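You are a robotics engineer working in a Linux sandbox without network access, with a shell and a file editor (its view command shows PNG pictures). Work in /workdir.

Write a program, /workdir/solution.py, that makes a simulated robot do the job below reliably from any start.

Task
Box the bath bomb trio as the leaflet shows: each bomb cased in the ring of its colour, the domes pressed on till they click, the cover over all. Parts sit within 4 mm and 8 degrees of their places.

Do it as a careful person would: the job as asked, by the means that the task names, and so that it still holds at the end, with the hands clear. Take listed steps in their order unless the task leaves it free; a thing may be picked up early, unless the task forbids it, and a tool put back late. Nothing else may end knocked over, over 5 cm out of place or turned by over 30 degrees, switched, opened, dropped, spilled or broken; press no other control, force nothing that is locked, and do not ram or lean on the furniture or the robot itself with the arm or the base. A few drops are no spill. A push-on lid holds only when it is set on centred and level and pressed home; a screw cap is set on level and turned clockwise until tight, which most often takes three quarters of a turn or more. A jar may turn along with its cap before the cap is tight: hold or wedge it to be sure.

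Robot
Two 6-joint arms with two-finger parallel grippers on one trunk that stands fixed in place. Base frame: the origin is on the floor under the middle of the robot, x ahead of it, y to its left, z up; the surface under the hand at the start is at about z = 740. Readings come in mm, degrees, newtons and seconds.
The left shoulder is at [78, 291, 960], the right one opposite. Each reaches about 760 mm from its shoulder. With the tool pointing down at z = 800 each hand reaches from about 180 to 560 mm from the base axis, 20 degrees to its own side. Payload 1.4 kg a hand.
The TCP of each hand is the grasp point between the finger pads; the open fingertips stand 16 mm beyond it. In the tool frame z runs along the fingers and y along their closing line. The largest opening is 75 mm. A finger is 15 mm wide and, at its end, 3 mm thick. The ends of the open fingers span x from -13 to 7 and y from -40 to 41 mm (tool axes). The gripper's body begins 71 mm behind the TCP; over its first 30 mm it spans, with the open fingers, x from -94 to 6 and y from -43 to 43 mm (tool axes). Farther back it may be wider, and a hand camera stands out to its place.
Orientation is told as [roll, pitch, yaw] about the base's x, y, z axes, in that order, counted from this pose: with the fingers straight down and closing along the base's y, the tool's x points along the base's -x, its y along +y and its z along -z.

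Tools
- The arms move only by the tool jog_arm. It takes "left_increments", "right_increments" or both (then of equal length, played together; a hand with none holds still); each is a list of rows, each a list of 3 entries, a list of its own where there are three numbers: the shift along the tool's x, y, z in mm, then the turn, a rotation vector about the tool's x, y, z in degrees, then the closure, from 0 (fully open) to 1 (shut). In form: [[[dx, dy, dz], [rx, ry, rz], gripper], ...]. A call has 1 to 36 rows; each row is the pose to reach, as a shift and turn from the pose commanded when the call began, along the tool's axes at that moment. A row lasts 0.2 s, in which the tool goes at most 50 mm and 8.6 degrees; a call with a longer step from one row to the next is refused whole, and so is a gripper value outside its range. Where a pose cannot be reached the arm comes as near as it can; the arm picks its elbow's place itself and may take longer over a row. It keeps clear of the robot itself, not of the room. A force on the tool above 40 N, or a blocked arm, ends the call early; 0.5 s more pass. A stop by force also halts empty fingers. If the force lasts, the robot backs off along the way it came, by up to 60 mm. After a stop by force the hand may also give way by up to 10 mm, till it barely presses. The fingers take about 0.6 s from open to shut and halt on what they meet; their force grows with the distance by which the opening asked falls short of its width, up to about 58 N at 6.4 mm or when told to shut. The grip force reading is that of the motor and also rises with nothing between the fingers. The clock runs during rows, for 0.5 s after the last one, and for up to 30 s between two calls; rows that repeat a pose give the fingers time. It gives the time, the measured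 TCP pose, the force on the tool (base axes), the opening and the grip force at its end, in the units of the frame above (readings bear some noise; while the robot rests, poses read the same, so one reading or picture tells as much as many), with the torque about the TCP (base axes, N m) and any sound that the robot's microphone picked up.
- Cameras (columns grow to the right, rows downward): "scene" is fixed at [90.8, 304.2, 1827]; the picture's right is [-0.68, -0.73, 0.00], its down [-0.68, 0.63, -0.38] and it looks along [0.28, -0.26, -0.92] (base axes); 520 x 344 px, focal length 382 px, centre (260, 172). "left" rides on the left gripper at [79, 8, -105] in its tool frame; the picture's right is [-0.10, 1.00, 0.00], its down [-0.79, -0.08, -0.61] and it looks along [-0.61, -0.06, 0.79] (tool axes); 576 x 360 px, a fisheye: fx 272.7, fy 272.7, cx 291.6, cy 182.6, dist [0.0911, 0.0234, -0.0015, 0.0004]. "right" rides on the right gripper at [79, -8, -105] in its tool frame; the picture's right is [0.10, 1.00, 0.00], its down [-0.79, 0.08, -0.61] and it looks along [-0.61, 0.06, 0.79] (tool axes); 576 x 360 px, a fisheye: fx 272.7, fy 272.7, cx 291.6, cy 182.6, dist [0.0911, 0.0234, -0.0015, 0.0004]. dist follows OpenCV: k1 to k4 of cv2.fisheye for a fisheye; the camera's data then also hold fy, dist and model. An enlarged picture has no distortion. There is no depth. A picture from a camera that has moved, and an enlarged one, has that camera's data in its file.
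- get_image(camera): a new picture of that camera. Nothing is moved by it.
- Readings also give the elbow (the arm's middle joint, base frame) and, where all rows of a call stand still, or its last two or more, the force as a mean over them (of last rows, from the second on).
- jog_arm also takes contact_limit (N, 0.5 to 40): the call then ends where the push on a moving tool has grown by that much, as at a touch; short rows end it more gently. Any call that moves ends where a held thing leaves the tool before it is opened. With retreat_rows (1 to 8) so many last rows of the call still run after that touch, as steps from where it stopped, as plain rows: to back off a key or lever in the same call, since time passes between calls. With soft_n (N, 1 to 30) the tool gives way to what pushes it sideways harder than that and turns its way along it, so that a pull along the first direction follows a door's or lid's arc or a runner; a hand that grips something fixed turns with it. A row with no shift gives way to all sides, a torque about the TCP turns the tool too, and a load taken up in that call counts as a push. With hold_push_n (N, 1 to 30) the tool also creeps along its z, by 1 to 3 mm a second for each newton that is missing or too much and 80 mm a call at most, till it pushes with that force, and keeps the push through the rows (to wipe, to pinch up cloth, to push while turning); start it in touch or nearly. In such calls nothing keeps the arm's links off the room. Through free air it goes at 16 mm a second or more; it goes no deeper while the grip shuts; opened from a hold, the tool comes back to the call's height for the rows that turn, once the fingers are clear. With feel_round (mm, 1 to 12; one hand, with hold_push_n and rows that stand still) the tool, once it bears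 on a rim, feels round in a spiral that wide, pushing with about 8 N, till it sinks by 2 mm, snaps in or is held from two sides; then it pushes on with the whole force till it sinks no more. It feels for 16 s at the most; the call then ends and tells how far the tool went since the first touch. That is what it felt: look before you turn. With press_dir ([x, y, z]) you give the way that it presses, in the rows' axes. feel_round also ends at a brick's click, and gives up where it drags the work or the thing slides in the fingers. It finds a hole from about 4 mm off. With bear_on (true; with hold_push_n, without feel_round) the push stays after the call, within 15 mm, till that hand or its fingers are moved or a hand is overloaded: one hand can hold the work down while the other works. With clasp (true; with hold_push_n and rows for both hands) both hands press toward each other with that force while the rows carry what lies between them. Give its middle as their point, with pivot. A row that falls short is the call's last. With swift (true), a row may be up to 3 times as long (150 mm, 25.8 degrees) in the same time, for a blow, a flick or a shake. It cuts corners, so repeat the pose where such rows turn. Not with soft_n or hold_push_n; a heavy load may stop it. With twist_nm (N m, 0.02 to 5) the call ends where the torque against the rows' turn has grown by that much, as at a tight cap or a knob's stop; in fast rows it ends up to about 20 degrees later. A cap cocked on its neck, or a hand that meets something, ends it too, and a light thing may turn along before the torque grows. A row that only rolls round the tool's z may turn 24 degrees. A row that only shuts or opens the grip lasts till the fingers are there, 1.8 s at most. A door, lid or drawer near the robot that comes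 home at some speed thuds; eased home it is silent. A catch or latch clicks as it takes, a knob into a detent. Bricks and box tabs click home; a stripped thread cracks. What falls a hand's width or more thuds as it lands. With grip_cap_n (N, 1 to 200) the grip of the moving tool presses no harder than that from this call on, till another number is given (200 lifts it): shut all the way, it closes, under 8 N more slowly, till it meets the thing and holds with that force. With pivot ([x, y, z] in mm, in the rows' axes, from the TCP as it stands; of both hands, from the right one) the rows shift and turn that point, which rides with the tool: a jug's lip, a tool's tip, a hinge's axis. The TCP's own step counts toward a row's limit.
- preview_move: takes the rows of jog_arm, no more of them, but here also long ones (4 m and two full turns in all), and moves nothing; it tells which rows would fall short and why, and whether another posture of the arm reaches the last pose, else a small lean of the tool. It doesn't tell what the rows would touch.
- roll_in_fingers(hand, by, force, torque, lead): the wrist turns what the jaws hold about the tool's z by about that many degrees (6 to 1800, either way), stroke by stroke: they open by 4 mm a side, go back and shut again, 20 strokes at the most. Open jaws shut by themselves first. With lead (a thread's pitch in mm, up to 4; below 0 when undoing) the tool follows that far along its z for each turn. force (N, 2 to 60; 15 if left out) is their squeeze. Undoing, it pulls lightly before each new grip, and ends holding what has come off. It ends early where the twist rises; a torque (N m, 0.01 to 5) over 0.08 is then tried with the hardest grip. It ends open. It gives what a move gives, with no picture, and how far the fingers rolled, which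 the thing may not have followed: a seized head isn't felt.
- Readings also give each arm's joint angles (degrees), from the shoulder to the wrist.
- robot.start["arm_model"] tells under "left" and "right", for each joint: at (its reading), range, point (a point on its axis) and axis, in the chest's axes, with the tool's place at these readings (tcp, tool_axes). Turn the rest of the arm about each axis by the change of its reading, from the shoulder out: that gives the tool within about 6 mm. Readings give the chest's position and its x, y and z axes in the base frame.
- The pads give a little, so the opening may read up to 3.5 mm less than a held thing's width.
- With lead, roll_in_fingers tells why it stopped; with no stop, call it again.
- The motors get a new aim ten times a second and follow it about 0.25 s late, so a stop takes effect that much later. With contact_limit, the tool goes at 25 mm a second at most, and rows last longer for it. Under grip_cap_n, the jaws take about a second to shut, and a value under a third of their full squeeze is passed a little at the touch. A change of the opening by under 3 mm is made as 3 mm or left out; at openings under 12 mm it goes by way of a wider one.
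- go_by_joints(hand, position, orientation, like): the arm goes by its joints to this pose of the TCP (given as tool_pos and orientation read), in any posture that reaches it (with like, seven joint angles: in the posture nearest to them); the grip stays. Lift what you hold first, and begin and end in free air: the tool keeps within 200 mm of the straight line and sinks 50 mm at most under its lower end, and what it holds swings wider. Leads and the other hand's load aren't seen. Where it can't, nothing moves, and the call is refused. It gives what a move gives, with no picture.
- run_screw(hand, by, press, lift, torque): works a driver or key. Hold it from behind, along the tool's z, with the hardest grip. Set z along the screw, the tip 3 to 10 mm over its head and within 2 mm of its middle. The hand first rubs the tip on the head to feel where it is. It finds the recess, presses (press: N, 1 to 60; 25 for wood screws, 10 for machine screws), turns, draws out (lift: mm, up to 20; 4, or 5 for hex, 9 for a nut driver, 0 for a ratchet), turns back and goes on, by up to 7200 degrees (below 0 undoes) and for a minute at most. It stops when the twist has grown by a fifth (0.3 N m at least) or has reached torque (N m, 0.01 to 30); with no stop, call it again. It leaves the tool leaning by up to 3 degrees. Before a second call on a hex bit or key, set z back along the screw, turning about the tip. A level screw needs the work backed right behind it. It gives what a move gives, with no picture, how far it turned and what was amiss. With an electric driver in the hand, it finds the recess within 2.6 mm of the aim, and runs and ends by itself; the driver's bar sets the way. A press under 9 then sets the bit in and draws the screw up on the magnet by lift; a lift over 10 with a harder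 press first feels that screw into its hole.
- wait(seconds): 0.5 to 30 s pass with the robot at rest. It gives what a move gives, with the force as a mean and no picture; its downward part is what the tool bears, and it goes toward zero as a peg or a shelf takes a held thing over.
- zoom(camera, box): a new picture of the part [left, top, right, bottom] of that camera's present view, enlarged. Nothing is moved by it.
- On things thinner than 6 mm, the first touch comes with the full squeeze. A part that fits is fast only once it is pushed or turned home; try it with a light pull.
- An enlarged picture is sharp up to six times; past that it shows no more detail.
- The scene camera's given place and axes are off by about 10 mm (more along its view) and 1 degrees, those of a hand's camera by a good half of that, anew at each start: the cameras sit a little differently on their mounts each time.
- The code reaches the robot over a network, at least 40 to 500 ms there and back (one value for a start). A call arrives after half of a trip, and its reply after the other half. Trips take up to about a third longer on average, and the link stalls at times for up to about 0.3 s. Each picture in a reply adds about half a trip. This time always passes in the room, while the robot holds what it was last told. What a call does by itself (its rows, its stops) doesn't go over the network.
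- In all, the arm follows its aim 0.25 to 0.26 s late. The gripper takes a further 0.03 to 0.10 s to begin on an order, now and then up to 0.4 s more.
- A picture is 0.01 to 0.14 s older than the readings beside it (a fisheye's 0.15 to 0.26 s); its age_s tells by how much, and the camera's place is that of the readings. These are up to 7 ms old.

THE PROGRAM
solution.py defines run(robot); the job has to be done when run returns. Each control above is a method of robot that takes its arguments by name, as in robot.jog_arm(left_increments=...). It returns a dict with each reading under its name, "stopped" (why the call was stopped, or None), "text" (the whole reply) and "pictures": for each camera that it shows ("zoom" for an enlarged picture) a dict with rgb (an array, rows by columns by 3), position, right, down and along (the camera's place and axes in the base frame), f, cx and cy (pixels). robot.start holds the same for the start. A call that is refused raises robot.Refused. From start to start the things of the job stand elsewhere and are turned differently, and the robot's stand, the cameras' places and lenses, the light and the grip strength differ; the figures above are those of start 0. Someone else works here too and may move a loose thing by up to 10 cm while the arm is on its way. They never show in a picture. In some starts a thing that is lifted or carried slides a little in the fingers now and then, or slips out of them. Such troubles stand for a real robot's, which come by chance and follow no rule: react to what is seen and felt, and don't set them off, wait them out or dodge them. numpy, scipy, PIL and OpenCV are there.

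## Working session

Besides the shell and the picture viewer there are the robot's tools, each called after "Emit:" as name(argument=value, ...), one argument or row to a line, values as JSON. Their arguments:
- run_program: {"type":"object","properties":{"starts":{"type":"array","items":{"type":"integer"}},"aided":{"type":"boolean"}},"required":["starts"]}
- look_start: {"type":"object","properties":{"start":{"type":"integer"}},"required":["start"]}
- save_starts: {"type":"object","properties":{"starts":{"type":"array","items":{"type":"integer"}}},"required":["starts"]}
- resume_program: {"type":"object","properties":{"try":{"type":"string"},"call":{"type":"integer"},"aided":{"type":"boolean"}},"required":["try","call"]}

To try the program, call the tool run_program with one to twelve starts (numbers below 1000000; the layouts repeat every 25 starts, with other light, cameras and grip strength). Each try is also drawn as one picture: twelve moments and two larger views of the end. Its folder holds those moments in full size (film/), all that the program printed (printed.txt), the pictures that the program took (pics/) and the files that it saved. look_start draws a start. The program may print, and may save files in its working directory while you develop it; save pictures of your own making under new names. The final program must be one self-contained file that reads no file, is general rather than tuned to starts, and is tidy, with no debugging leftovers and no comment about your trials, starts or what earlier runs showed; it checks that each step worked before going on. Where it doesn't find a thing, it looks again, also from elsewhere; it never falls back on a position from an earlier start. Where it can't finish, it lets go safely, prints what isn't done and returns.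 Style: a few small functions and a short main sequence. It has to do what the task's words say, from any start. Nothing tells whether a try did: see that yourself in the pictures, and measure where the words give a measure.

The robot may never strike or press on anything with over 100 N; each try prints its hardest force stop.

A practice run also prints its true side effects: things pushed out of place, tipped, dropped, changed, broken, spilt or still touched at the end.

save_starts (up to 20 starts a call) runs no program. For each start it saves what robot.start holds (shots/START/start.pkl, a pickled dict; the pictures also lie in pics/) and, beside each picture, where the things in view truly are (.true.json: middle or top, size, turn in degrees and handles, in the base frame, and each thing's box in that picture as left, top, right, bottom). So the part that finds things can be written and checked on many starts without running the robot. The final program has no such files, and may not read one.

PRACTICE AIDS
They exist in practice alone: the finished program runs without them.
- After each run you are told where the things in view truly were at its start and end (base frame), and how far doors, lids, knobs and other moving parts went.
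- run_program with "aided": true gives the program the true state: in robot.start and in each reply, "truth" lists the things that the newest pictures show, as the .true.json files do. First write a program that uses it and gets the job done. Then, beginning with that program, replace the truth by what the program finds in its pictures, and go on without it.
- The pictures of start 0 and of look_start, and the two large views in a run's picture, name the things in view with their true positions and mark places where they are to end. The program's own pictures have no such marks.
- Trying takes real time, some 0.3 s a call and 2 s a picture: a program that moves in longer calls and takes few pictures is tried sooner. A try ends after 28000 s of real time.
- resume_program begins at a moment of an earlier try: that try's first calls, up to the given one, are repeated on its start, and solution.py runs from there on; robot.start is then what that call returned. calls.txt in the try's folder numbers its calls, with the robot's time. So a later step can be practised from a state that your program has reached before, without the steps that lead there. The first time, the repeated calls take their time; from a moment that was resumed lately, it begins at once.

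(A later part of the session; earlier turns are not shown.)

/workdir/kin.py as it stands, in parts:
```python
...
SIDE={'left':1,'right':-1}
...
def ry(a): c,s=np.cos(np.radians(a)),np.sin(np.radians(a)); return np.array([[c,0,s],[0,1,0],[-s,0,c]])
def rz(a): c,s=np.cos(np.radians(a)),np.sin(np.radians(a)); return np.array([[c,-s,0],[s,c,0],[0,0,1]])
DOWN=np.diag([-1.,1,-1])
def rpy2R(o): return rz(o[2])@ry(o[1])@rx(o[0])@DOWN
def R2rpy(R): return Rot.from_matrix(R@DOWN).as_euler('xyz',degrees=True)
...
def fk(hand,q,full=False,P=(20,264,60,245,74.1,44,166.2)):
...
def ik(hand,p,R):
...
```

```bash
cd /workdir; cat $(ls -d runs/* | tail -1)/printed.txt
```

```text
['Refused', 'start']
go real 1.38 t 1.4 [391.1, 200.3, 903.2] [0.0, 1.0, -3.2] [-8.1, 1.3, -1.1] [15.1, 28.3, 0.0, 86.8, 65.8, 89.8, 12.0] None []
time: 1.4
left_tool_pos: [391.1, 200.3, 903.2]
left_orientation: [0.0, 1.0, -3.2]
left_force: [-8.1, 1.3, -1.1]
left_ft_torque: [-0.04, 0.07, -0.04]
left_opening: 75.0
left_grasp_force: 0.1
left_joint angles: [15.1, 28.3, 0.0, 86.8, 65.8, 89.8, 12.0]
left_elbow: [200.2, 262.1, 1192.0]
right_tool_pos: [335.8, -207.1, 989.2]
right_orientation: [1.1, -0.4, 0.4]
right_force: [-0.4, -0.1, 1.0]
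right_ft_torque: [-0.01, 0.02, 0.02]
right_opening: 75.0
right_grasp_force: 0.0
right_joint angles: [15.8, 12.8, 0.0, 88.2, 78.4, 89.0, 15.4]
right_elbow: [134.9, -279.1, 1217.2]
chest position: [0.0, 0.1, 960.0]
chest axes: [[1.0, -0.0001, 0.0], [0.0001, 1.0, -0.0001], [0.0, 0.0001, 1.0]]
dict_keys(['stopped', 'text', 'time', 'left_tool_pos', 'left_orientation', 'left_force', 'left_ft_torque', 'left_opening', 'left_grasp_force', 'left_joint angles', 'left_elbow', 'right_tool_pos', 'right_orientation', 'right_force', 'right_ft_torque', 'right_opening', 'right_grasp_force', 'right_joint angles', 'right_elbow', 'chest position', 'chest axes', 'truth', 'pictures'])
wait real 1.42 t 3.1 [391.9, 198.6, 903.6] [0.0, 0.8, -1.2] [-7.4, 2.3, -0.6] [15.1, 28.3, 0.0, 86.6, 65.8, 89.8, 13.9] None []
time: 3.1
left_tool_pos: [391.9, 198.6, 903.6]
left_orientation: [0.0, 0.8, -1.2]
left_force: [-7.4, 2.3, -0.6]
left_mean force: [-7.87, 1.34, -1.44]
left_ft_torque: [-0.03, 0.07, -0.08]
left_opening: 75.0
left_grasp_force: 0.0
left_joint angles: [15.1, 28.3, 0.0, 86.6, 65.8, 89.8, 13.9]
left_elbow: [200.2, 262.1, 1192.0]
right_tool_pos: [335.8, -207.0, 989.2]
right_orientation: [1.1, -0.4, 0.4]
right_force: [-0.1, -0.7, -0.1]
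right_mean force: [0.2, 0.0, -0.08]
right_ft_torque: [0.0, -0.02, 0.0]
right_opening: 75.0
right_grasp_force: 0.1
right_joint angles: [15.8, 12.8, 0.0, 88.2, 78.4, 89.0, 15.4]
right_elbow: [134.9, -279.1, 1217.2]
chest position: [0.0, 0.1, 960.0]
chest axes: [[1.0, 0.0, 0.0], [0.0, 1.0, 0.0], [0.0, 0.0, 1.0]]
jog0 real 0.95 t 4.1 [392.0, 198.6, 903.6] [0.0, 0.8, -1.2] [-7.4, 1.7, -0.6] [15.1, 28.3, 0.0, 86.6, 65.8, 89.8, 13.9] None []
time: 4.1
left_tool_pos: [392.0, 198.6, 903.6]
left_orientation: [0.0, 0.8, -1.2]
left_force: [-7.4, 1.7, -0.6]
left_mean force: [-7.91, 1.08, -0.92]
left_ft_torque: [-0.03, 0.11, -0.09]
left_opening: 75.0
left_grasp_force: 0.0
left_joint angles: [15.1, 28.3, 0.0, 86.6, 65.8, 89.8, 13.9]
left_elbow: [200.2, 262.1, 1192.0]
right_tool_pos: [335.8, -207.0, 989.2]
right_orientation: [1.1, -0.4, 0.4]
right_force: [0.3, 0.0, 0.9]
right_mean force: [0.1, -0.05, -0.08]
right_ft_torque: [0.0, 0.0, -0.01]
right_opening: 75.0
right_grasp_force: 0.0
right_joint angles: [15.8, 12.8, 0.0, 88.2, 78.4, 89.0, 15.4]
right_elbow: [134.9, -279.1, 1217.2]
left joints allow a turn about the tool's z of: [140.0, -100.0]
chest position: [0.0, 0.1, 960.0]
chest axes: [[1.0, 0.0, 0.0], [0.0, 1.0, 0.0], [0.0, 0.0, 1.0]]
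dict_keys(['stopped', 'text', 'time', 'left_tool_pos', 'left_orientation', 'left_force', 'left_mean force', 'left_ft_torque', 'left_opening', 'left_grasp_force', 'left_joint angles', 'left_elbow', 'right_tool_pos', 'right_orientation', 'right_force', 'right_mean force', 'right_ft_torque', 'right_opening', 'right_grasp_force', 'right_joint angles', 'right_elbow', "left joints allow a turn about the tool's z of", 'chest position', 'chest axes', 'truth', 'pictures'])
x+1 real 0.87 t 5.0 [392.1, 198.7, 903.6] [0.0, 0.8, -1.2] [-6.1, 1.0, -1.4] [15.1, 28.3, 0.0, 86.6, 65.8, 89.8, 14.0] None []
x+1 real 1.45 t 6.0 [392.2, 198.7, 903.6] [0.0, 0.7, -1.1] [-3.8, 0.5, 0.5] [15.1, 28.3, 0.0, 86.6, 65.7, 89.8, 14.0] None []
x+1 real 1.00 t 7.0 [392.4, 198.7, 903.6] [-0.1, 0.7, -1.1] [-1.9, -0.1, 0.8] [15.1, 28.3, 0.0, 86.6, 65.7, 89.7, 14.0] None []
x+1 real 0.93 t 7.9 [392.4, 198.5, 903.6] [-0.1, 0.6, -1.1] [0.8, -1.2, 0.5] [15.1, 28.3, 0.0, 86.7, 65.6, 89.7, 14.0] None []
x+1 real 0.88 t 8.9 [392.4, 198.6, 903.5] [-0.1, 0.6, -1.1] [0.3, -0.3, 0.8] [15.1, 28.3, 0.0, 86.7, 65.6, 89.7, 14.0] None []
x+1 real 0.91 t 9.9 [392.5, 198.5, 903.4] [-0.1, 0.6, -1.0] [2.6, -1.0, 1.3] [15.1, 28.3, 0.0, 86.7, 65.5, 89.7, 14.0] None []
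x+1 real 0.90 t 10.8 [391.0, 199.0, 901.6] [-0.1, 0.8, -1.0] [5.4, -1.9, 1.6] [15.1, 28.3, 0.0, 87.2, 65.3, 89.7, 14.1] None []
x+1 real 1.43 t 11.8 [391.1, 198.9, 901.6] [-0.1, 0.8, -1.0] [4.6, -1.1, 1.8] [15.1, 28.2, 0.0, 87.3, 65.2, 89.7, 14.1] None []
x-1 real 0.79 t 12.8 [391.1, 199.0, 901.5] [-0.1, 0.8, -1.0] [3.6, -1.3, 1.1] [15.1, 28.3, 0.0, 87.3, 65.2, 89.8, 14.1] None []
x-1 real 0.67 t 13.7 [391.1, 199.1, 901.5] [-0.1, 0.8, -1.0] [1.0, -0.5, 1.2] [15.1, 28.3, 0.0, 87.2, 65.3, 89.8, 14.1] None []
x-1 real 0.87 t 14.7 [391.2, 199.1, 901.5] [0.0, 0.8, -1.0] [-0.9, 0.1, -0.3] [15.1, 28.3, 0.0, 87.2, 65.3, 89.8, 14.1] None []
x-1 real 0.73 t 15.7 [391.3, 199.2, 901.5] [0.0, 0.8, -1.0] [-0.9, -0.2, -0.8] [15.0, 28.3, 0.0, 87.2, 65.3, 89.8, 14.1] None []
x-1 real 0.81 t 16.6 [391.3, 199.2, 901.4] [0.0, 0.8, -0.9] [-4.5, 1.1, 0.1] [15.0, 28.3, 0.0, 87.2, 65.3, 89.8, 14.1] None []
x-1 real 1.43 t 17.6 [391.4, 199.1, 901.5] [0.0, 0.8, -0.9] [-4.0, 0.8, -0.3] [15.0, 28.3, 0.0, 87.2, 65.3, 89.8, 14.1] None []
x-1 real 0.91 t 18.6 [391.6, 199.4, 901.4] [0.0, 0.8, -0.9] [-8.0, 1.8, -2.0] [15.0, 28.4, 0.0, 87.1, 65.3, 89.8, 14.1] None []
x-1 real 0.89 t 19.5 [392.5, 199.0, 902.0] [-0.1, 0.7, -0.9] [-8.1, 2.2, -1.5] [15.0, 28.4, 0.0, 87.0, 65.3, 89.8, 14.1] None []
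y+1 real 0.75 t 20.5 [392.7, 199.1, 902.0] [-0.1, 0.7, -0.9] [-7.5, 0.9, -1.9] [15.0, 28.4, 0.0, 86.9, 65.3, 89.8, 14.1] None []
y+1 real 0.83 t 21.4 [392.8, 199.2, 902.0] [-0.1, 0.6, -0.9] [-5.6, 1.1, -0.9] [15.0, 28.4, 0.0, 86.9, 65.3, 89.8, 14.1] None []
y+1 real 0.93 t 22.4 [393.2, 200.0, 902.2] [-0.1, 0.6, -0.8] [-6.9, 1.1, -0.5] [14.8, 28.4, 0.0, 86.9, 65.3, 89.8, 14.1] None []
y+1 real 2.92 t 23.4 [393.5, 201.2, 902.0] [-0.1, 0.6, -0.6] [-4.5, 0.6, -1.5] [14.6, 28.4, 0.0, 86.9, 65.3, 89.8, 14.1] None []
y+1 real 1.01 t 24.4 [394.1, 202.2, 902.1] [-0.1, 0.6, -0.4] [-6.2, 0.1, -1.5] [14.5, 28.4, 0.0, 86.8, 65.3, 89.8, 14.1] None []
y+1 real 0.70 t 25.3 [394.3, 202.5, 902.1] [-0.1, 0.6, -0.4] [-4.0, -0.3, 0.3] [14.4, 28.4, 0.0, 86.8, 65.3, 89.8, 14.0] None []
y+1 real 0.77 t 26.3 [394.1, 203.0, 901.9] [-0.1, 0.6, -0.3] [-2.8, -0.6, -0.5] [14.3, 28.4, 0.0, 86.8, 65.3, 89.8, 14.0] None []
y+1 real 0.72 t 27.3 [394.9, 204.9, 902.1] [-0.1, 0.6, 0.0] [-2.4, -0.5, 1.0] [14.0, 28.4, 0.0, 86.8, 65.3, 89.8, 14.0] None []
y-1 real 0.98 t 28.2 [395.0, 204.9, 902.1] [-0.1, 0.6, 0.0] [-4.1, 0.0, -1.0] [14.0, 28.4, 0.0, 86.8, 65.3, 89.8, 14.0] None []
y-1 real 1.26 t 29.3 [395.0, 204.8, 902.2] [-0.1, 0.5, 0.0] [-4.5, 1.3, -0.8] [14.0, 28.4, 0.0, 86.8, 65.3, 89.8, 14.0] None []
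y-1 real 0.72 t 30.3 [395.0, 204.5, 902.2] [-0.1, 0.5, 0.0] [-4.8, 1.0, -1.8] [14.0, 28.4, 0.0, 86.8, 65.3, 89.8, 14.0] None []
y-1 real 0.68 t 31.2 [395.0, 203.8, 902.3] [-0.1, 0.5, -0.1] [-5.4, 0.9, -0.3] [14.2, 28.4, 0.0, 86.8, 65.3, 89.8, 14.1] None []
y-1 real 0.67 t 32.2 [395.1, 203.7, 902.3] [-0.1, 0.5, -0.1] [-4.9, 1.5, -1.4] [14.2, 28.5, 0.0, 86.7, 65.3, 89.8, 14.1] None []
y-1 real 0.87 t 33.1 [395.1, 203.3, 902.4] [-0.1, 0.5, -0.1] [-6.2, 1.0, -0.9] [14.2, 28.5, 0.0, 86.7, 65.3, 89.8, 14.1] None []
y-1 real 0.88 t 34.1 [395.0, 203.1, 902.2] [-0.1, 0.5, -0.2] [-6.4, 2.3, -0.9] [14.3, 28.5, 0.0, 86.7, 65.3, 89.8, 14.1] None []
y-1 real 1.44 t 35.1 [395.1, 203.0, 902.2] [-0.1, 0.5, -0.2] [-5.3, 2.4, -1.5] [14.3, 28.5, 0.0, 86.7, 65.3, 89.8, 14.1] None []
z+2 real 0.91 t 36.1 [395.2, 202.8, 902.2] [-0.1, 0.5, -0.2] [-6.0, 1.8, -1.5] [14.3, 28.5, 0.0, 86.7, 65.3, 89.8, 14.1] None []
z+2 real 0.79 t 37.0 [395.4, 202.7, 902.1] [-0.1, 0.4, -0.2] [-2.6, 1.4, 0.0] [14.3, 28.5, 0.0, 86.7, 65.2, 89.8, 14.1] None []
z+2 real 0.80 t 38.0 [396.9, 202.3, 901.6] [-0.2, 0.0, -0.2] [-3.0, 1.3, 1.9] [14.3, 28.5, 0.0, 86.7, 64.8, 89.8, 14.1] None []
z+2 real 0.80 t 39.0 [397.6, 202.0, 901.5] [-0.3, -0.2, -0.2] [-3.5, 1.4, 2.1] [14.3, 28.5, 0.0, 86.7, 64.6, 89.8, 14.1] None []
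z+2 real 0.85 t 39.9 [399.3, 201.6, 901.2] [-0.4, -0.5, -0.2] [-2.4, 1.4, 2.6] [14.3, 28.5, 0.0, 86.7, 64.2, 89.8, 14.1] None []
z+2 real 1.21 t 40.9 [401.4, 201.0, 899.8] [-0.5, -0.9, -0.2] [0.2, 1.6, 3.4] [14.3, 28.7, 0.0, 86.7, 63.6, 89.8, 14.1] None []
z-2 real 0.75 t 42.0 [401.5, 200.9, 899.7] [-0.5, -1.0, -0.2] [-0.4, 1.4, 2.6] [14.4, 28.7, 0.0, 86.7, 63.5, 89.8, 14.1] None []
z-2 real 0.91 t 42.9 [401.4, 200.9, 899.6] [-0.5, -0.9, -0.2] [-1.9, 0.5, 1.8] [14.4, 28.7, 0.0, 86.7, 63.6, 89.8, 14.1] None []
z-2 real 0.88 t 43.9 [401.4, 200.9, 899.6] [-0.5, -0.9, -0.3] [-3.0, 1.1, 0.6] [14.4, 28.7, 0.0, 86.7, 63.6, 89.8, 14.1] None []
z-2 real 1.00 t 44.9 [401.3, 200.9, 899.7] [-0.5, -0.9, -0.3] [-2.7, 1.6, 0.5] [14.4, 28.7, 0.0, 86.7, 63.6, 89.8, 14.1] None []
z-2 real 0.97 t 45.8 [401.2, 200.9, 899.7] [-0.4, -0.9, -0.3] [-4.7, 2.2, -1.0] [14.4, 28.7, 0.0, 86.7, 63.7, 89.8, 14.1] None []
z-2 real 1.35 t 46.8 [400.6, 201.0, 900.0] [-0.4, -0.7, -0.3] [-5.4, 1.3, -2.7] [14.4, 28.7, 0.0, 86.7, 63.8, 89.8, 14.1] None []
img real 1.65 t None None None None None None ['left']
taken
dict_keys(['stopped', 'text', 'taken', 'truth', 'pictures'])
zoom real 1.27 t None None None None None None ['zoom']
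2.85 times; it has an f, cx and cy of its own
{'position': array([ 320.1,  210.5, 1004. ]), 'right': array([ 0.1 ,  0.99, -0.01]), 'down': array([ 0.78, -0.08,  0.62]), 'along': array([ 0.62, -0.07, -0.78]), 'f': 776.2, 'cx': 273.8, 'cy': 356.8, 'age_s': 0.197, 'rgb': (576, 576, 3)}
zoom real 1.41 t None None None None None None ['zoom']
1.63 times; it has an f, cx and cy of its own
{'position': array([ 320.1,  210.5, 1004. ]), 'right': array([ 0.1 ,  0.99, -0.01]), 'down': array([ 0.78, -0.08,  0.62]), 'along': array([ 0.62, -0.07, -0.78]), 'f': 444.5, 'cx': 745.8, 'cy': 574.8, 'age_s': 0.208, 'rgb': (576, 576, 3)}
zoom real 1.39 t None None None None None None ['zoom']
0.64 times; it has an f, cx and cy of its own
{'position': array([ 320.1,  210.5, 1004. ]), 'right': array([ 0.1 ,  0.99, -0.01]), 'down': array([ 0.78, -0.08,  0.62]), 'along': array([ 0.62, -0.07, -0.78]), 'f': 175.4, 'cx': 294.2, 'cy': 291.2, 'age_s': 0.223, 'rgb': (576, 576, 3)}
prev real 0.47 t None None None None None None []
left hand would fall short: row 1 (row 1: joint 4 at its end (1 is at the shoulder); short by 195.0 mm and 0.0 degrees; no clear posture reaches the last pose from here)
dict_keys(['stopped', 'text', 'left hand would fall short', 'truth', 'pictures'])
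```

```bash
cd /workdir; cat > dev.py <<'E'
import numpy as np,pickle,time
from kin import *
np.set_printoptions(precision=2,suppress=True,linewidth=200)
class Arm:
    def __init__(s,robot,hand):
        s.robot,s.hand=robot,hand; s.r=robot.start; s.grip=0.; s.log=[]
    def go(s,p,R):
        s.r=s.robot.go_by_joints(hand=s.hand,position=[float(x) for x in p],orientation=[float(x) for x in R2rpy(R)])
        s.p,s.R=np.array(p,float),R; s.rec('go')
    def rec(s,tag):
        s.log.append((tag,ik(s.hand,s.p,s.R),{k:v for k,v in s.r.items() if k not in('pictures','text')}))
    def rows(s,poses,grip=None):
        if grip is not None: s.grip=grip
        out=[[[float(x) for x in s.R.T@(p-s.p)],[float(x) for x in Rot.from_matrix(s.R.T@R).as_rotvec(degrees=True)],float(s.grip)] for p,R in poses]
        s.p,s.R=poses[-1]
        return out
    def play(s,poses,grip=None,tag='jog',**k):
        s.r=s.robot.jog_arm(**{s.hand+'_increments':s.rows(poses,grip)},**k); s.rec(tag)
        if s.r['stopped']: print('STOP',s.r['stopped'])
        return s.r
    def playq(s,qs,**k): return s.play([fk(s.hand,q) for q in qs],**k)
    def line(s,p,R,step=25,turn=6,hold=0,**k):
        p=np.array(p,float); rv=Rot.from_matrix(s.R.T@R).as_rotvec(degrees=True)
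        n=int(max(1,np.ceil(np.linalg.norm(p-s.p)/step),np.ceil(np.linalg.norm(rv)/turn)))
        P=[(s.p+(p-s.p)*i/n,s.R@Rot.from_rotvec(rv*i/n,degrees=True).as_matrix()) for i in range(1,n+1)]+[(p,R)]*hold
        for i in range(0,len(P),36): s.play(P[i:i+36],**k)
    @property
    def pose(s): return np.array(s.r[s.hand+'_tool_pos']),rpy2R(s.r[s.hand+'_orientation'])
    @property
    def q(s): return ik(s.hand,*s.pose)
    @property
    def qc(s): return ik(s.hand,s.p,s.R)
def tool(hand,p,tilt,psi=0):
    phi=np.degrees(np.arctan2(p[1]-300*SIDE[hand],p[0]-60))
    return rz(phi+psi)@ry(-tilt)@DOWN
E
cat > solution.py <<'E'
import sys; sys.path.insert(0,'/workdir')
from dev import *
def run(robot):
    A=[Arm(robot,h) for h in SIDE]
    for a,p,t in zip(A,([400,200,880],[560,-250,900]),(10,25)):
        a.go(p,tool(a.hand,p,t)); a.q0=a.qc
    def both(offs,tag):
        rows={a.hand+'_increments':a.rows([fk(a.hand,a.q0+o) for o in offs]) for a in A}
        r=robot.jog_arm(**rows)
        for a in A: a.r=r; a.rec(tag)
    seq=list(np.arange(0,3,.3))+list(np.arange(3,-3,-.3))+list(np.arange(-3,3.1,.3))
    for x in seq: both([np.ones(6)*x*[1,1,-1,1,1,1]],'tri')
    for x in [0,-3,0,3,0,-3,0,3,-3,3]: both([np.ones(6)*x*[1,1,-1,1,1,1]],'step'); both([np.ones(6)*x*[1,1,-1,1,1,1]]*3,'hold')
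    pickle.dump([a.log for a in A],open('log.pkl','wb'))
E
```

```text
(no output)
```

Emit:
run_program(
  starts=[22,3],
)

```text
start 22: the program ran to its end; ended at 77 s after 73 calls; force stops 0; side effects: none; picture: runs/005_start22/film.png
truly, at the start (base frame, mm): gift tray middle [549.0, -60.0, 755.0], turned -90.0 degrees; case cup middle [633.0, 128.0, 760.0], turned 8.0 degrees; small bath bomb middle [418.0, 235.0, 768.0], turned 89.0 degrees; case cup middle [564.0, 259.0, 760.0], turned -141.0 degrees; small bath bomb middle [589.0, 397.0, 762.0], turned -6.0 degrees; case cup middle [407.0, 306.0, 760.0], turned 30.0 degrees; small bath bomb middle [466.0, -102.0, 768.0], turned 114.0 degrees; ribboned cover middle [599.0, -296.0, 788.0], turned -96.0 degrees; case dome middle [406.0, -222.0, 762.0], turned -95.0 degrees; case dome middle [525.0, -503.0, 760.0], turned -159.0 degrees; case dome middle [392.0, -417.0, 762.0], turned -64.0 degrees; bath bomb board middle [499.0, -60.0, 747.0], turned -90.0 degrees
truly, at the end (base frame, mm): gift tray middle [549.0, -60.0, 755.0], turned -90.0 degrees; case cup middle [633.0, 128.0, 760.0], turned 8.0 degrees; small bath bomb middle [418.0, 235.0, 768.0], turned 89.0 degrees; case cup middle [564.0, 259.0, 760.0], turned -141.0 degrees; small bath bomb middle [589.0, 397.0, 762.0], turned -6.0 degrees; case cup middle [407.0, 306.0, 760.0], turned 30.0 degrees; small bath bomb middle [466.0, -102.0, 768.0], turned 114.0 degrees; ribboned cover middle [599.0, -296.0, 788.0], turned -96.0 degrees; case dome middle [406.0, -222.0, 762.0], turned -95.0 degrees; case dome middle [525.0, -503.0, 760.0], turned -159.0 degrees; case dome middle [392.0, -417.0, 762.0],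 turned -64.0 degrees; bath bomb board middle [499.0, -60.0, 747.0], turned -90.0 degrees; bath bomb leaflet middle [814.0, -146.0, 873.0], turned -79.0 degrees

start 3: the program ran to its end; ended at 69 s after 73 calls; force stops 0; side effects: none; picture: runs/005_start3/film.png
truly, at the start (base frame, mm): gift tray middle [449.0, 40.0, 755.0], turned -90.0 degrees; case cup middle [532.0, -25.0, 760.0], turned -86.0 degrees; small bath bomb middle [356.0, 425.0, 768.0], turned -1.0 degrees; case cup middle [470.0, 284.0, 760.0], turned -136.0 degrees; small bath bomb middle [447.0, 487.0, 762.0], turned 93.0 degrees; case cup middle [540.0, 389.0, 760.0], turned -95.0 degrees; small bath bomb middle [333.0, 118.0, 768.0], turned -135.0 degrees; ribboned cover middle [542.0, -334.0, 788.0], turned -48.0 degrees; case dome middle [318.0, 15.0, 762.0], turned 58.0 degrees; case dome middle [379.0, -399.0, 761.0], turned -154.0 degrees; case dome middle [296.0, -207.0, 762.0], turned 53.0 degrees; bath bomb board middle [399.0, 40.0, 747.0], turned -90.0 degrees
truly, at the end (base frame, mm): gift tray middle [449.0, 40.0, 755.0], turned -90.0 degrees; case cup middle [532.0, -25.0, 760.0], turned -86.0 degrees; small bath bomb middle [356.0, 425.0, 768.0], turned -1.0 degrees; case cup middle [470.0, 284.0, 760.0], turned -136.0 degrees; small bath bomb middle [447.0, 487.0, 762.0], turned 93.0 degrees; case cup middle [540.0, 389.0, 760.0], turned -95.0 degrees; small bath bomb middle [333.0, 118.0, 768.0], turned -135.0 degrees; ribboned cover middle [542.0, -334.0, 788.0], turned -48.0 degrees; case dome middle [318.0, 15.0, 762.0], turned 58.0 degrees; case dome middle [379.0, -399.0, 761.0], turned -154.0 degrees; case dome middle [296.0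, -207.0, 762.0], turned 53.0 degrees; bath bomb board middle [399.0, 40.0, 747.0], turned -90.0 degrees; bath bomb leaflet middle [698.0, 63.0, 873.0], turned -84.0 degrees
```

```bash
cd /workdir; python3 -c "import matplotlib; print(matplotlib.__version__)"; ls runs
```

```text
003_start22
004_start22
005_start22
005_start3
Traceback (most recent call last):
  File "<string>", line 1, in <module>
    import matplotlib; print(matplotlib.__version__)
    ^^^^^^^^^^^^^^^^^
ModuleNotFoundError: No module named 'matplotlib'
```

```bash
cd /workdir; cat > plot.py <<'E'
import numpy as np,cv2
COL=[(200,0,0),(0,0,220),(0,150,0),(200,0,200),(0,150,200),(0,0,0)]
def panel(series,title='',w=400,h=260,lines=True):
    im=np.full((h,w,3),255,np.uint8)
    X=np.concatenate([np.asarray(s[0],float) for s in series]);Y=np.concatenate([np.asarray(s[1],float) for s in series])
    x0,x1,y0,y1=X.min(),X.max()+1e-9,Y.min(),Y.max()+1e-9
    f=lambda x,y:(int(45+(x-x0)/(x1-x0)*(w-55)),int(h-20-(y-y0)/(y1-y0)*(h-40)))
    for v in np.linspace(y0,y1,5): cv2.line(im,f(x0,v),f(x1,v),(225,225,225)); cv2.putText(im,'%.2f'%v,(0,f(x0,v)[1]),0,.35,(0,0,0))
    for v in np.linspace(x0,x1,5): cv2.putText(im,'%.1f'%v,(f(v,y0)[0]-15,h-5),0,.35,(0,0,0))
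    if y0<0<y1: cv2.line(im,f(x0,0),f(x1,0),(150,150,150))
    for k,(x,y) in enumerate(series):
        P=[f(a,b) for a,b in zip(x,y)]
        for i,p in enumerate(P):
            cv2.circle(im,p,2,COL[k%6],-1)
            if i and lines: cv2.line(im,P[i-1],p,COL[k%6])
    cv2.putText(im,title,(50,12),0,.45,(0,0,0)); return im
def grid(ims,cols,out):
    while len(ims)%cols: ims.append(np.full_like(ims[0],255))
    cv2.imwrite(out,np.vstack([np.hstack(ims[i:i+cols]) for i in range(0,len(ims),cols)]))
E
python3 - <<'E'
from dev import *
from plot import *
ims=[]
L=[l for s in(22,3) for l in pickle.load(open(f'runs/005_start{s}/log.pkl','rb'))]
for j in range(6):
    S=[]
    for l,h in zip(L,['left','right']*2):
        qc=np.array([e[1] for e in l]); q=np.array([ik(h,e[2][h+'_tool_pos'],rpy2R(e[2][h+'_orientation'])) for e in l])
        S.append((np.arange(len(l)),(qc-q)[:,j]))
    ims.append(panel(S,f'joint {j+1}: cmd - read',w=800,h=300))
grid(ims,2,'v/p.png')
E
```

```text
(no output)
```

View /workdir/v/p.png

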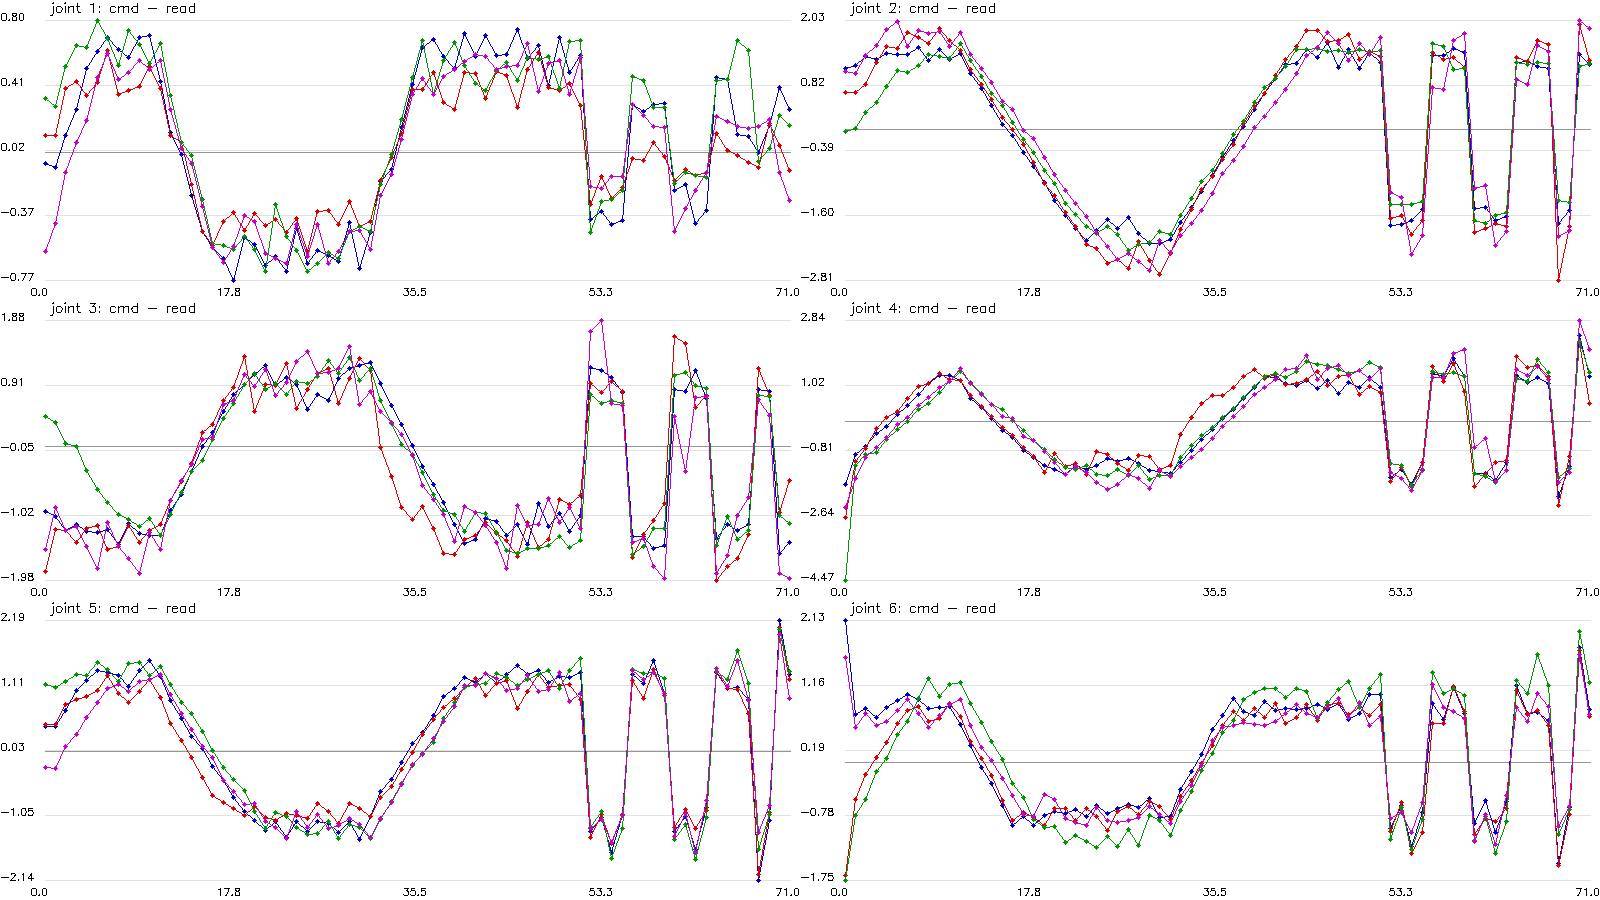

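```bash
cd /workdir; cat > solution.py <<'E'
import sys; sys.path.insert(0,'/workdir')
from dev import *
BAND=np.array([.5,1.8,1.25,1.25,1.2,.8]); BIAS=np.array([0,-.3,-.15,0,0,0])
def run(robot):
    rng=np.random.default_rng(1)
    A=[Arm(robot,h) for h in SIDE]
    for a,p,t in zip(A,([400,200,880],[560,-250,900]),(10,25)):
        a.go(p,tool(a.hand,p,t)); a.p0=np.array(p); a.R0=a.R
    res=[]
    def both(Q,tag):
        rows={a.hand+'_increments':a.rows([fk(a.hand,q) for q in qs]) for a,qs in zip(A,Q)}
        r=robot.jog_arm(**rows)
        for a in A:
            a.r=r; res.append((tag,a.hand,a.q-a.tq,a.pose[0]-fk(a.hand,a.tq)[0]))
    def path(a,mode):
        q0=a.q; d=a.tq-q0; n=5
        P=[q0+d*i/n+BIAS+BAND*np.sign(d)*np.minimum(1,abs(d)/.1) for i in range(1,n+1)]
        c=a.tq+BIAS
        if mode=='comp': return P+[P[-1]]*2
        if mode=='comp_relax': return P+[P[-1]]*2+[c]
        if mode=='d1': return P+[c+BAND*np.sign(d)*k*(-1)**(i+1) for i,k in enumerate(np.linspace(1.9,.8,12))]+[c]
        if mode=='d2': return P+[c+BAND*np.sign(d)*k*(-1)**(i+1) for i,k in enumerate(np.linspace(1.4,.8,7)) for _ in range(2)]+[c]
        if mode=='d3': return P+[c+(BAND+k)*np.sign(d)*(-1)**(i+1) for i,k in enumerate(np.linspace(.5,-.3,9)) for _ in range(3)]+[c]
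    for rep in range(7):
        for mode in ['comp','comp_relax','d1','d2','d3']:
            for a in A: a.tq=ik(a.hand,a.p0+rng.uniform(-20,20,3),a.R0)
            both([path(a,mode) for a in A],mode)
    pickle.dump(res,open('res.pkl','wb'))
E
```

```text
(no output)
```

Emit:
run_program(
  starts=[22,3],
)

```text
start 22: the program crashed; ended at 12 s after 6 calls; force stops 0; side effects: none; picture: runs/006_start22/film.png
truly, at the start (base frame, mm): gift tray middle [549.0, -60.0, 755.0], turned -90.0 degrees; case cup middle [633.0, 128.0, 760.0], turned 8.0 degrees; small bath bomb middle [418.0, 235.0, 768.0], turned 89.0 degrees; case cup middle [564.0, 259.0, 760.0], turned -141.0 degrees; small bath bomb middle [589.0, 397.0, 762.0], turned -6.0 degrees; case cup middle [407.0, 306.0, 760.0], turned 30.0 degrees; small bath bomb middle [466.0, -102.0, 768.0], turned 114.0 degrees; ribboned cover middle [599.0, -296.0, 788.0], turned -96.0 degrees; case dome middle [406.0, -222.0, 762.0], turned -95.0 degrees; case dome middle [525.0, -503.0, 760.0], turned -159.0 degrees; case dome middle [392.0, -417.0, 762.0], turned -64.0 degrees; bath bomb board middle [499.0, -60.0, 747.0], turned -90.0 degrees
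truly, at the end (base frame, mm): gift tray middle [549.0, -60.0, 755.0], turned -90.0 degrees; case cup middle [633.0, 128.0, 760.0], turned 8.0 degrees; small bath bomb middle [418.0, 235.0, 768.0], turned 89.0 degrees; case cup middle [564.0, 259.0, 760.0], turned -141.0 degrees; small bath bomb middle [589.0, 397.0, 762.0], turned -6.0 degrees; case cup middle [407.0, 306.0, 760.0], turned 30.0 degrees; small bath bomb middle [466.0, -102.0, 768.0], turned 114.0 degrees; ribboned cover middle [599.0, -296.0, 788.0], turned -96.0 degrees; case dome middle [406.0, -222.0, 762.0], turned -95.0 degrees; case dome middle [525.0, -503.0, 760.0], turned -159.0 degrees; case dome middle [392.0, -417.0, 762.0], turned -64.0 degrees; bath bomb board middle [499.0, -60.0, 747.0], turned -90.0 degrees; bath bomb leaflet middle [814.0, -146.0, 873.0], turned -79.0 degrees
Traceback (most recent call last):
  File "solution.py", line 27, in run
    both([path(a,mode) for a in A],mode)
    ~~~~^^^^^^^^^^^^^^^^^^^^^^^^^^^^^^^^
  File "solution.py", line 12, in both
    r=robot.jog_arm(**rows)
Refused: row 8 steps farther than a row can; nothing moved

start 3: the program crashed; ended at 11 s after 6 calls; force stops 0; side effects: none; picture: runs/006_start3/film.png
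truly, at the start (base frame, mm): gift tray middle [449.0, 40.0, 755.0], turned -90.0 degrees; case cup middle [532.0, -25.0, 760.0], turned -86.0 degrees; small bath bomb middle [356.0, 425.0, 768.0], turned -1.0 degrees; case cup middle [470.0, 284.0, 760.0], turned -136.0 degrees; small bath bomb middle [447.0, 487.0, 762.0], turned 93.0 degrees; case cup middle [540.0, 389.0, 760.0], turned -95.0 degrees; small bath bomb middle [333.0, 118.0, 768.0], turned -135.0 degrees; ribboned cover middle [542.0, -334.0, 788.0], turned -48.0 degrees; case dome middle [318.0, 15.0, 762.0], turned 58.0 degrees; case dome middle [379.0, -399.0, 761.0], turned -154.0 degrees; case dome middle [296.0, -207.0, 762.0], turned 53.0 degrees; bath bomb board middle [399.0, 40.0, 747.0], turned -90.0 degrees
truly, at the end (base frame, mm): gift tray middle [449.0, 40.0, 755.0], turned -90.0 degrees; case cup middle [532.0, -25.0, 760.0], turned -86.0 degrees; small bath bomb middle [356.0, 425.0, 768.0], turned -1.0 degrees; case cup middle [470.0, 284.0, 760.0], turned -136.0 degrees; small bath bomb middle [447.0, 487.0, 762.0], turned 93.0 degrees; case cup middle [540.0, 389.0, 760.0], turned -95.0 degrees; small bath bomb middle [333.0, 118.0, 768.0], turned -135.0 degrees; ribboned cover middle [542.0, -334.0, 788.0], turned -48.0 degrees; case dome middle [318.0, 15.0, 762.0], turned 58.0 degrees; case dome middle [379.0, -399.0, 761.0], turned -154.0 degrees; case dome middle [296.0, -207.0, 762.0], turned 53.0 degrees; bath bomb board middle [399.0, 40.0, 747.0], turned -90.0 degrees; bath bomb leaflet middle [698.0, 63.0, 873.0], turned -84.0 degrees
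Traceback (most recent call last):
  File "solution.py", line 27, in run
    both([path(a,mode) for a in A],mode)
    ~~~~^^^^^^^^^^^^^^^^^^^^^^^^^^^^^^^^
  File "solution.py", line 12, in both
    r=robot.jog_arm(**rows)
Refused: row 8 steps farther than a row can; nothing moved
```

```bash
cd /workdir; python3 - <<'E'
from dev import *
import glob
for f in sorted(glob.glob('runs/006*/res.pkl')):
  R=pickle.load(open(f,'rb'))
  for m in ['comp','comp_relax','d1','d2','d3']:
    for h in SIDE:
        e=np.array([np.r_[r[2],r[3]] for r in R if r[0]==m and r[1]==h])
        print(m.ljust(10),h[0],'mean',e.mean(0),'sd',e.std(0))
E
```

```text
(no output)
```

```bash
cd /workdir; sed -i 's/r=robot.jog_arm(\*\*rows)/r=robot.jog_arm(**rows,swift=True)/' solution.py
```

```text
(no output)
```

Emit:
run_program(
  starts=[22],
)

```text
start 22: the program ran to its end; ended at 151 s after 37 calls; force stops 0; side effects: none; picture: runs/007_start22/film.png
truly, at the start (base frame, mm): gift tray middle [549.0, -60.0, 755.0], turned -90.0 degrees; case cup middle [633.0, 128.0, 760.0], turned 8.0 degrees; small bath bomb middle [418.0, 235.0, 768.0], turned 89.0 degrees; case cup middle [564.0, 259.0, 760.0], turned -141.0 degrees; small bath bomb middle [589.0, 397.0, 762.0], turned -6.0 degrees; case cup middle [407.0, 306.0, 760.0], turned 30.0 degrees; small bath bomb middle [466.0, -102.0, 768.0], turned 114.0 degrees; ribboned cover middle [599.0, -296.0, 788.0], turned -96.0 degrees; case dome middle [406.0, -222.0, 762.0], turned -95.0 degrees; case dome middle [525.0, -503.0, 760.0], turned -159.0 degrees; case dome middle [392.0, -417.0, 762.0], turned -64.0 degrees; bath bomb board middle [499.0, -60.0, 747.0], turned -90.0 degrees
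truly, at the end (base frame, mm): gift tray middle [549.0, -60.0, 755.0], turned -90.0 degrees; case cup middle [633.0, 128.0, 760.0], turned 8.0 degrees; small bath bomb middle [418.0, 235.0, 768.0], turned 89.0 degrees; case cup middle [564.0, 259.0, 760.0], turned -141.0 degrees; small bath bomb middle [589.0, 397.0, 762.0], turned -6.0 degrees; case cup middle [407.0, 306.0, 760.0], turned 30.0 degrees; small bath bomb middle [466.0, -102.0, 768.0], turned 114.0 degrees; ribboned cover middle [599.0, -296.0, 788.0], turned -96.0 degrees; case dome middle [406.0, -222.0, 762.0], turned -95.0 degrees; case dome middle [525.0, -503.0, 760.0], turned -159.0 degrees; case dome middle [392.0, -417.0, 762.0], turned -64.0 degrees; bath bomb board middle [499.0, -60.0, 747.0], turned -90.0 degrees; bath bomb leaflet middle [814.0, -146.0, 873.0], turned -79.0 degrees
```

```bash
cd /workdir; cat > an1.py <<'E'
from dev import *
import glob,sys
for f in sorted(glob.glob(f'runs/{sys.argv[1]}*/res.pkl')):
  R=pickle.load(open(f,'rb'))
  for m in dict.fromkeys(r[0] for r in R):
    for h in SIDE:
        e=np.array([np.r_[r[2],r[3]] for r in R if r[0]==m and r[1]==h])
        print(m.ljust(10),h[0],'mean',e.mean(0),'sd',e.std(0))
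E
python3 an1.py 007
```

```text
comp       l mean [-0.03 -0.03  0.16  0.04  0.01 -0.02 -0.95  0.51 -0.49] sd [0.1  0.24 0.22 0.2  0.1  0.2  0.87 0.6  1.49]
comp       r mean [-0.14  0.03 -0.19  0.24 -0.16 -0.06 -0.12 -0.83  0.57] sd [0.13 0.18 0.25 0.27 0.27 0.12 0.54 1.09 1.83]
comp_relax l mean [-0.03 -0.21  0.09  0.02  0.05 -0.04 -0.21  0.47  0.82] sd [0.08 0.16 0.25 0.2  0.09 0.11 0.94 0.25 0.38]
comp_relax r mean [-0.03 -0.03  0.04  0.11  0.06  0.05 -0.61 -0.52 -0.01] sd [0.09 0.18 0.47 0.24 0.22 0.07 1.27 0.61 3.03]
d1         l mean [ 0.11 -0.29  0.24 -0.17  0.11  0.15 -0.35 -0.4   0.72] sd [0.11 0.15 0.2  0.37 0.11 0.16 0.94 0.54 0.94]
d1         r mean [-0.04  0.09  0.03  0.06 -0.06 -0.02 -0.5  -0.24 -0.96] sd [0.1  0.55 0.19 0.12 0.1  0.15 1.48 0.78 5.44]
d2         l mean [ 0.08 -0.02 -0.07  0.05  0.05  0.05  0.1  -0.38  0.38] sd [0.16 0.06 0.27 0.21 0.12 0.08 0.68 0.97 1.24]
d2         r mean [ 0.    0.02  0.32 -0.03  0.03  0.   -1.37 -0.2  -1.91] sd [0.07 0.22 0.52 0.25 0.06 0.11 1.66 0.57 1.87]
d3         l mean [-0.02  0.05 -0.05  0.01 -0.03  0.03  0.15 -0.01 -0.14] sd [0.05 0.16 0.21 0.18 0.07 0.12 0.49 0.39 0.58]
d3         r mean [ 0.02 -0.16  0.28 -0.05 -0.03 -0.03 -0.95  0.1  -0.13] sd [0.03 0.15 0.37 0.24 0.06 0.05 0.75 0.39 1.68]
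```

```bash
cd /workdir; cat >> dev.py <<'E'
BAND=np.array([.5,1.8,1.25,1.25,1.2,.8]); BIAS=np.array([0,-.3,-.15,0,0,0])
def joint_move(a,tq,**k):
    q0=a.q; d=tq-q0
    n=2
    while True:
        t=np.linspace(0,1,n+1)[1:]
        Q=[q0+d*x+BIAS+BAND*np.sign(d)*np.minimum(1,abs(d)/.1)*min(1,(i+1)/2) for i,x in enumerate(t)]
        Q+= [Q[-1]]*2+[(Q[-1]+tq+BIAS)/2,tq+BIAS]
        P=[(a.p,a.R)]+[fk(a.hand,q) for q in Q]
        if all(np.linalg.norm(x[0]-y[0])<45 and Rot.from_matrix(x[1].T@y[1]).magnitude()<np.radians(8) for x,y in zip(P,P[1:])) or n>100: break
        n+=1
    for i in range(0,len(Q),36): a.playq(Q[i:i+36],**k)
def reachable(h,p,R):
    q=ik(h,p,R)
    return q if q is not None and (q>LO+4).all() and (q<HI-4).all() and q[2]>30 else None
E
cat > solution.py <<'E'
import sys; sys.path.insert(0,'/workdir')
from dev import *
def run(robot):
    rng=np.random.default_rng(1)
    A=[Arm(robot,h) for h in SIDE]
    T=robot.start['truth']; tray=[t for t in T if t['name']=='gift tray'][0]
    bx=[t for t in T if t['name']=='bath bomb board'][0]['centre']
    park=lambda a:([200,SIDE[a.hand]*500,980],tool(a.hand,[200,SIDE[a.hand]*500],0))
    for a in A: a.go(*park(a))
    res=[]
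    for a in A:
        s=SIDE[a.hand]; n=0
        while n<18:
            p=np.array([bx[0]+rng.uniform(-120,70),bx[1]+s*rng.uniform(-60,230 if s>0 else 130),rng.uniform(875,940)])
            R=tool(a.hand,p,rng.uniform(-10,40),rng.uniform(-70,70))
            q=reachable(a.hand,p,R)
            if q is None or abs(q-a.q).max()>75 and n: continue
            joint_move(a,q); n+=1
            r=robot.get_image(camera=a.hand)
            res.append(dict(hand=a.hand,q=a.q,read={k:v for k,v in a.r.items() if k not in('pictures','text','truth')},pic=r['pictures'][a.hand],tq=q))
        joint_move(a,ik(a.hand,*park(a)))
    pickle.dump((T,res),open('res.pkl','wb'))
E
```

```text
(no output)
```

Emit:
run_program(
  starts=[8,12,16,7],
  aided=true,
)

```text
start 8: the program ran to its end; ended at 136 s after 76 calls; force stops 0; side effects: none; picture: runs/008_start8/film.png
truly, at the start (base frame, mm): gift tray middle [343.0, 85.0, 755.0], turned 178.0 degrees; case cup middle [543.0, 201.0, 760.0], turned -79.0 degrees; small bath bomb middle [361.0, 357.0, 768.0], turned -47.0 degrees; case cup middle [452.0, 362.0, 760.0], turned -150.0 degrees; small bath bomb middle [408.0, 509.0, 768.0], turned -11.0 degrees; case cup middle [322.0, 494.0, 760.0], turned 70.0 degrees; small bath bomb middle [361.0, 177.0, 768.0], turned 138.0 degrees; ribboned cover middle [490.0, -192.0, 788.0], turned -91.0 degrees; case dome middle [530.0, 20.0, 762.0], turned -82.0 degrees; case dome middle [318.0, -173.0, 762.0], turned -99.0 degrees; case dome middle [313.0, -283.0, 762.0], turned 179.0 degrees; bath bomb board middle [398.0, 94.0, 747.0], turned -91.0 degrees; bath bomb leaflet middle [737.0, 117.0, 873.0], turned -88.0 degrees
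truly, at the end (base frame, mm): gift tray middle [343.0, 85.0, 755.0], turned 178.0 degrees; case cup middle [543.0, 201.0, 760.0], turned -79.0 degrees; small bath bomb middle [361.0, 357.0, 768.0], turned -47.0 degrees; case cup middle [452.0, 362.0, 760.0], turned -150.0 degrees; small bath bomb middle [408.0, 509.0, 768.0], turned -11.0 degrees; case cup middle [322.0, 494.0, 760.0], turned 70.0 degrees; small bath bomb middle [361.0, 177.0, 768.0], turned 138.0 degrees; ribboned cover middle [490.0, -192.0, 788.0], turned -91.0 degrees; case dome middle [530.0, 20.0, 762.0], turned -82.0 degrees; case dome middle [318.0, -173.0, 762.0], turned -99.0 degrees; case dome middle [313.0, -283.0, 762.0], turned 179.0 degrees

start 12: the program ran to its end; ended at 124 s after 76 calls; force stops 0; side effects: none; picture: runs/008_start12/film.png
truly, at the start (base frame, mm): gift tray middle [549.0, 40.0, 755.0], turned -90.0 degrees; case cup middle [411.0, 232.0, 760.0], turned 67.0 degrees; small bath bomb middle [677.0, 406.0, 762.0], turned -13.0 degrees; case cup middle [431.0, 444.0, 760.0], turned -85.0 degrees; small bath bomb middle [416.0, 330.0, 768.0], turned -87.0 degrees; case cup middle [597.0, 499.0, 754.0], turned 101.0 degrees; small bath bomb middle [448.0, 124.0, 768.0], turned -129.0 degrees; ribboned cover middle [594.0, -245.0, 788.0], turned -90.0 degrees; case dome middle [420.0, -23.0, 762.0], turned -89.0 degrees; case dome middle [497.0, -253.0, 762.0], turned 105.0 degrees; case dome middle [464.0, -340.0, 762.0], turned -25.0 degrees; bath bomb board middle [499.0, 40.0, 747.0], turned -90.0 degrees
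truly, at the end (base frame, mm): gift tray middle [549.0, 40.0, 755.0], turned -90.0 degrees; case cup middle [411.0, 232.0, 760.0], turned 67.0 degrees; small bath bomb middle [677.0, 406.0, 762.0], turned -13.0 degrees; case cup middle [431.0, 444.0, 760.0], turned -85.0 degrees; small bath bomb middle [416.0, 330.0, 768.0], turned -87.0 degrees; case cup middle [597.0, 499.0, 754.0], turned 101.0 degrees; small bath bomb middle [448.0, 124.0, 768.0], turned -129.0 degrees; ribboned cover middle [594.0, -245.0, 788.0], turned -90.0 degrees; case dome middle [420.0, -23.0, 762.0], turned -89.0 degrees; case dome middle [497.0, -253.0, 762.0], turned 105.0 degrees; case dome middle [464.0, -340.0, 762.0], turned -25.0 degrees

start 16: the program ran to its end; ended at 117 s after 76 calls; force stops 0; side effects: none; picture: runs/008_start16/film.png
truly, at the start (base frame, mm): gift tray middle [441.0, 81.0, 755.0], turned -90.0 degrees; case cup middle [299.0, 71.0, 760.0], turned 110.0 degrees; small bath bomb middle [444.0, 538.0, 762.0], turned -122.0 degrees; case cup middle [343.0, 548.0, 754.0], turned 61.0 degrees; small bath bomb middle [314.0, 353.0, 768.0], turned 125.0 degrees; case cup middle [544.0, 487.0, 760.0], turned 89.0 degrees; small bath bomb middle [341.0, 165.0, 768.0], turned -31.0 degrees; ribboned cover middle [488.0, -204.0, 788.0], turned -90.0 degrees; case dome middle [309.0, -26.0, 762.0], turned 174.0 degrees; case dome middle [320.0, -183.0, 762.0], turned 1.0 degrees; case dome middle [353.0, -302.0, 762.0], turned 20.0 degrees; bath bomb board middle [391.0, 81.0, 747.0], turned -90.0 degrees
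truly, at the end (base frame, mm): gift tray middle [441.0, 81.0, 755.0], turned -90.0 degrees; case cup middle [299.0, 71.0, 760.0], turned 110.0 degrees; small bath bomb middle [444.0, 538.0, 762.0], turned -122.0 degrees; case cup middle [343.0, 548.0, 754.0], turned 61.0 degrees; small bath bomb middle [314.0, 353.0, 768.0], turned 125.0 degrees; small bath bomb middle [341.0, 165.0, 768.0], turned -31.0 degrees; ribboned cover middle [488.0, -204.0, 788.0], turned -90.0 degrees; case dome middle [309.0, -26.0, 762.0], turned 174.0 degrees; case dome middle [320.0, -183.0, 762.0], turned 1.0 degrees; case dome middle [353.0, -302.0, 762.0], turned 20.0 degrees

start 7: the program ran to its end; ended at 126 s after 76 calls; force stops 0; side effects: none; picture: runs/008_start7/film.png
truly, at the start (base frame, mm): gift tray middle [497.0, -106.0, 755.0], turned -89.0 degrees; case cup middle [361.0, -90.0, 760.0], turned -121.0 degrees; small bath bomb middle [567.0, 218.0, 768.0], turned -152.0 degrees; case cup middle [330.0, 166.0, 760.0], turned 68.0 degrees; small bath bomb middle [344.0, 254.0, 768.0], turned -115.0 degrees; case cup middle [624.0, 330.0, 754.0], turned 158.0 degrees; small bath bomb middle [396.0, 91.0, 768.0], turned -179.0 degrees; ribboned cover middle [589.0, -465.0, 788.0], turned -48.0 degrees; case dome middle [376.0, -218.0, 762.0], turned -124.0 degrees; case dome middle [338.0, -377.0, 762.0], turned 58.0 degrees; case dome middle [392.0, -473.0, 762.0], turned 27.0 degrees; bath bomb board middle [447.0, -107.0, 747.0], turned -89.0 degrees
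truly, at the end (base frame, mm): gift tray middle [497.0, -106.0, 755.0], turned -89.0 degrees; case cup middle [361.0, -90.0, 760.0], turned -121.0 degrees; small bath bomb middle [567.0, 218.0, 768.0], turned -152.0 degrees; case cup middle [330.0, 166.0, 760.0], turned 68.0 degrees; small bath bomb middle [344.0, 254.0, 768.0], turned -115.0 degrees; case cup middle [624.0, 330.0, 754.0], turned 158.0 degrees; small bath bomb middle [396.0, 91.0, 768.0], turned -179.0 degrees; ribboned cover middle [589.0, -465.0, 788.0], turned -48.0 degrees; case dome middle [376.0, -218.0, 762.0], turned -124.0 degrees; case dome middle [338.0, -377.0, 762.0], turned 58.0 degrees; case dome middle [392.0, -473.0, 762.0], turned 27.0 degrees
```

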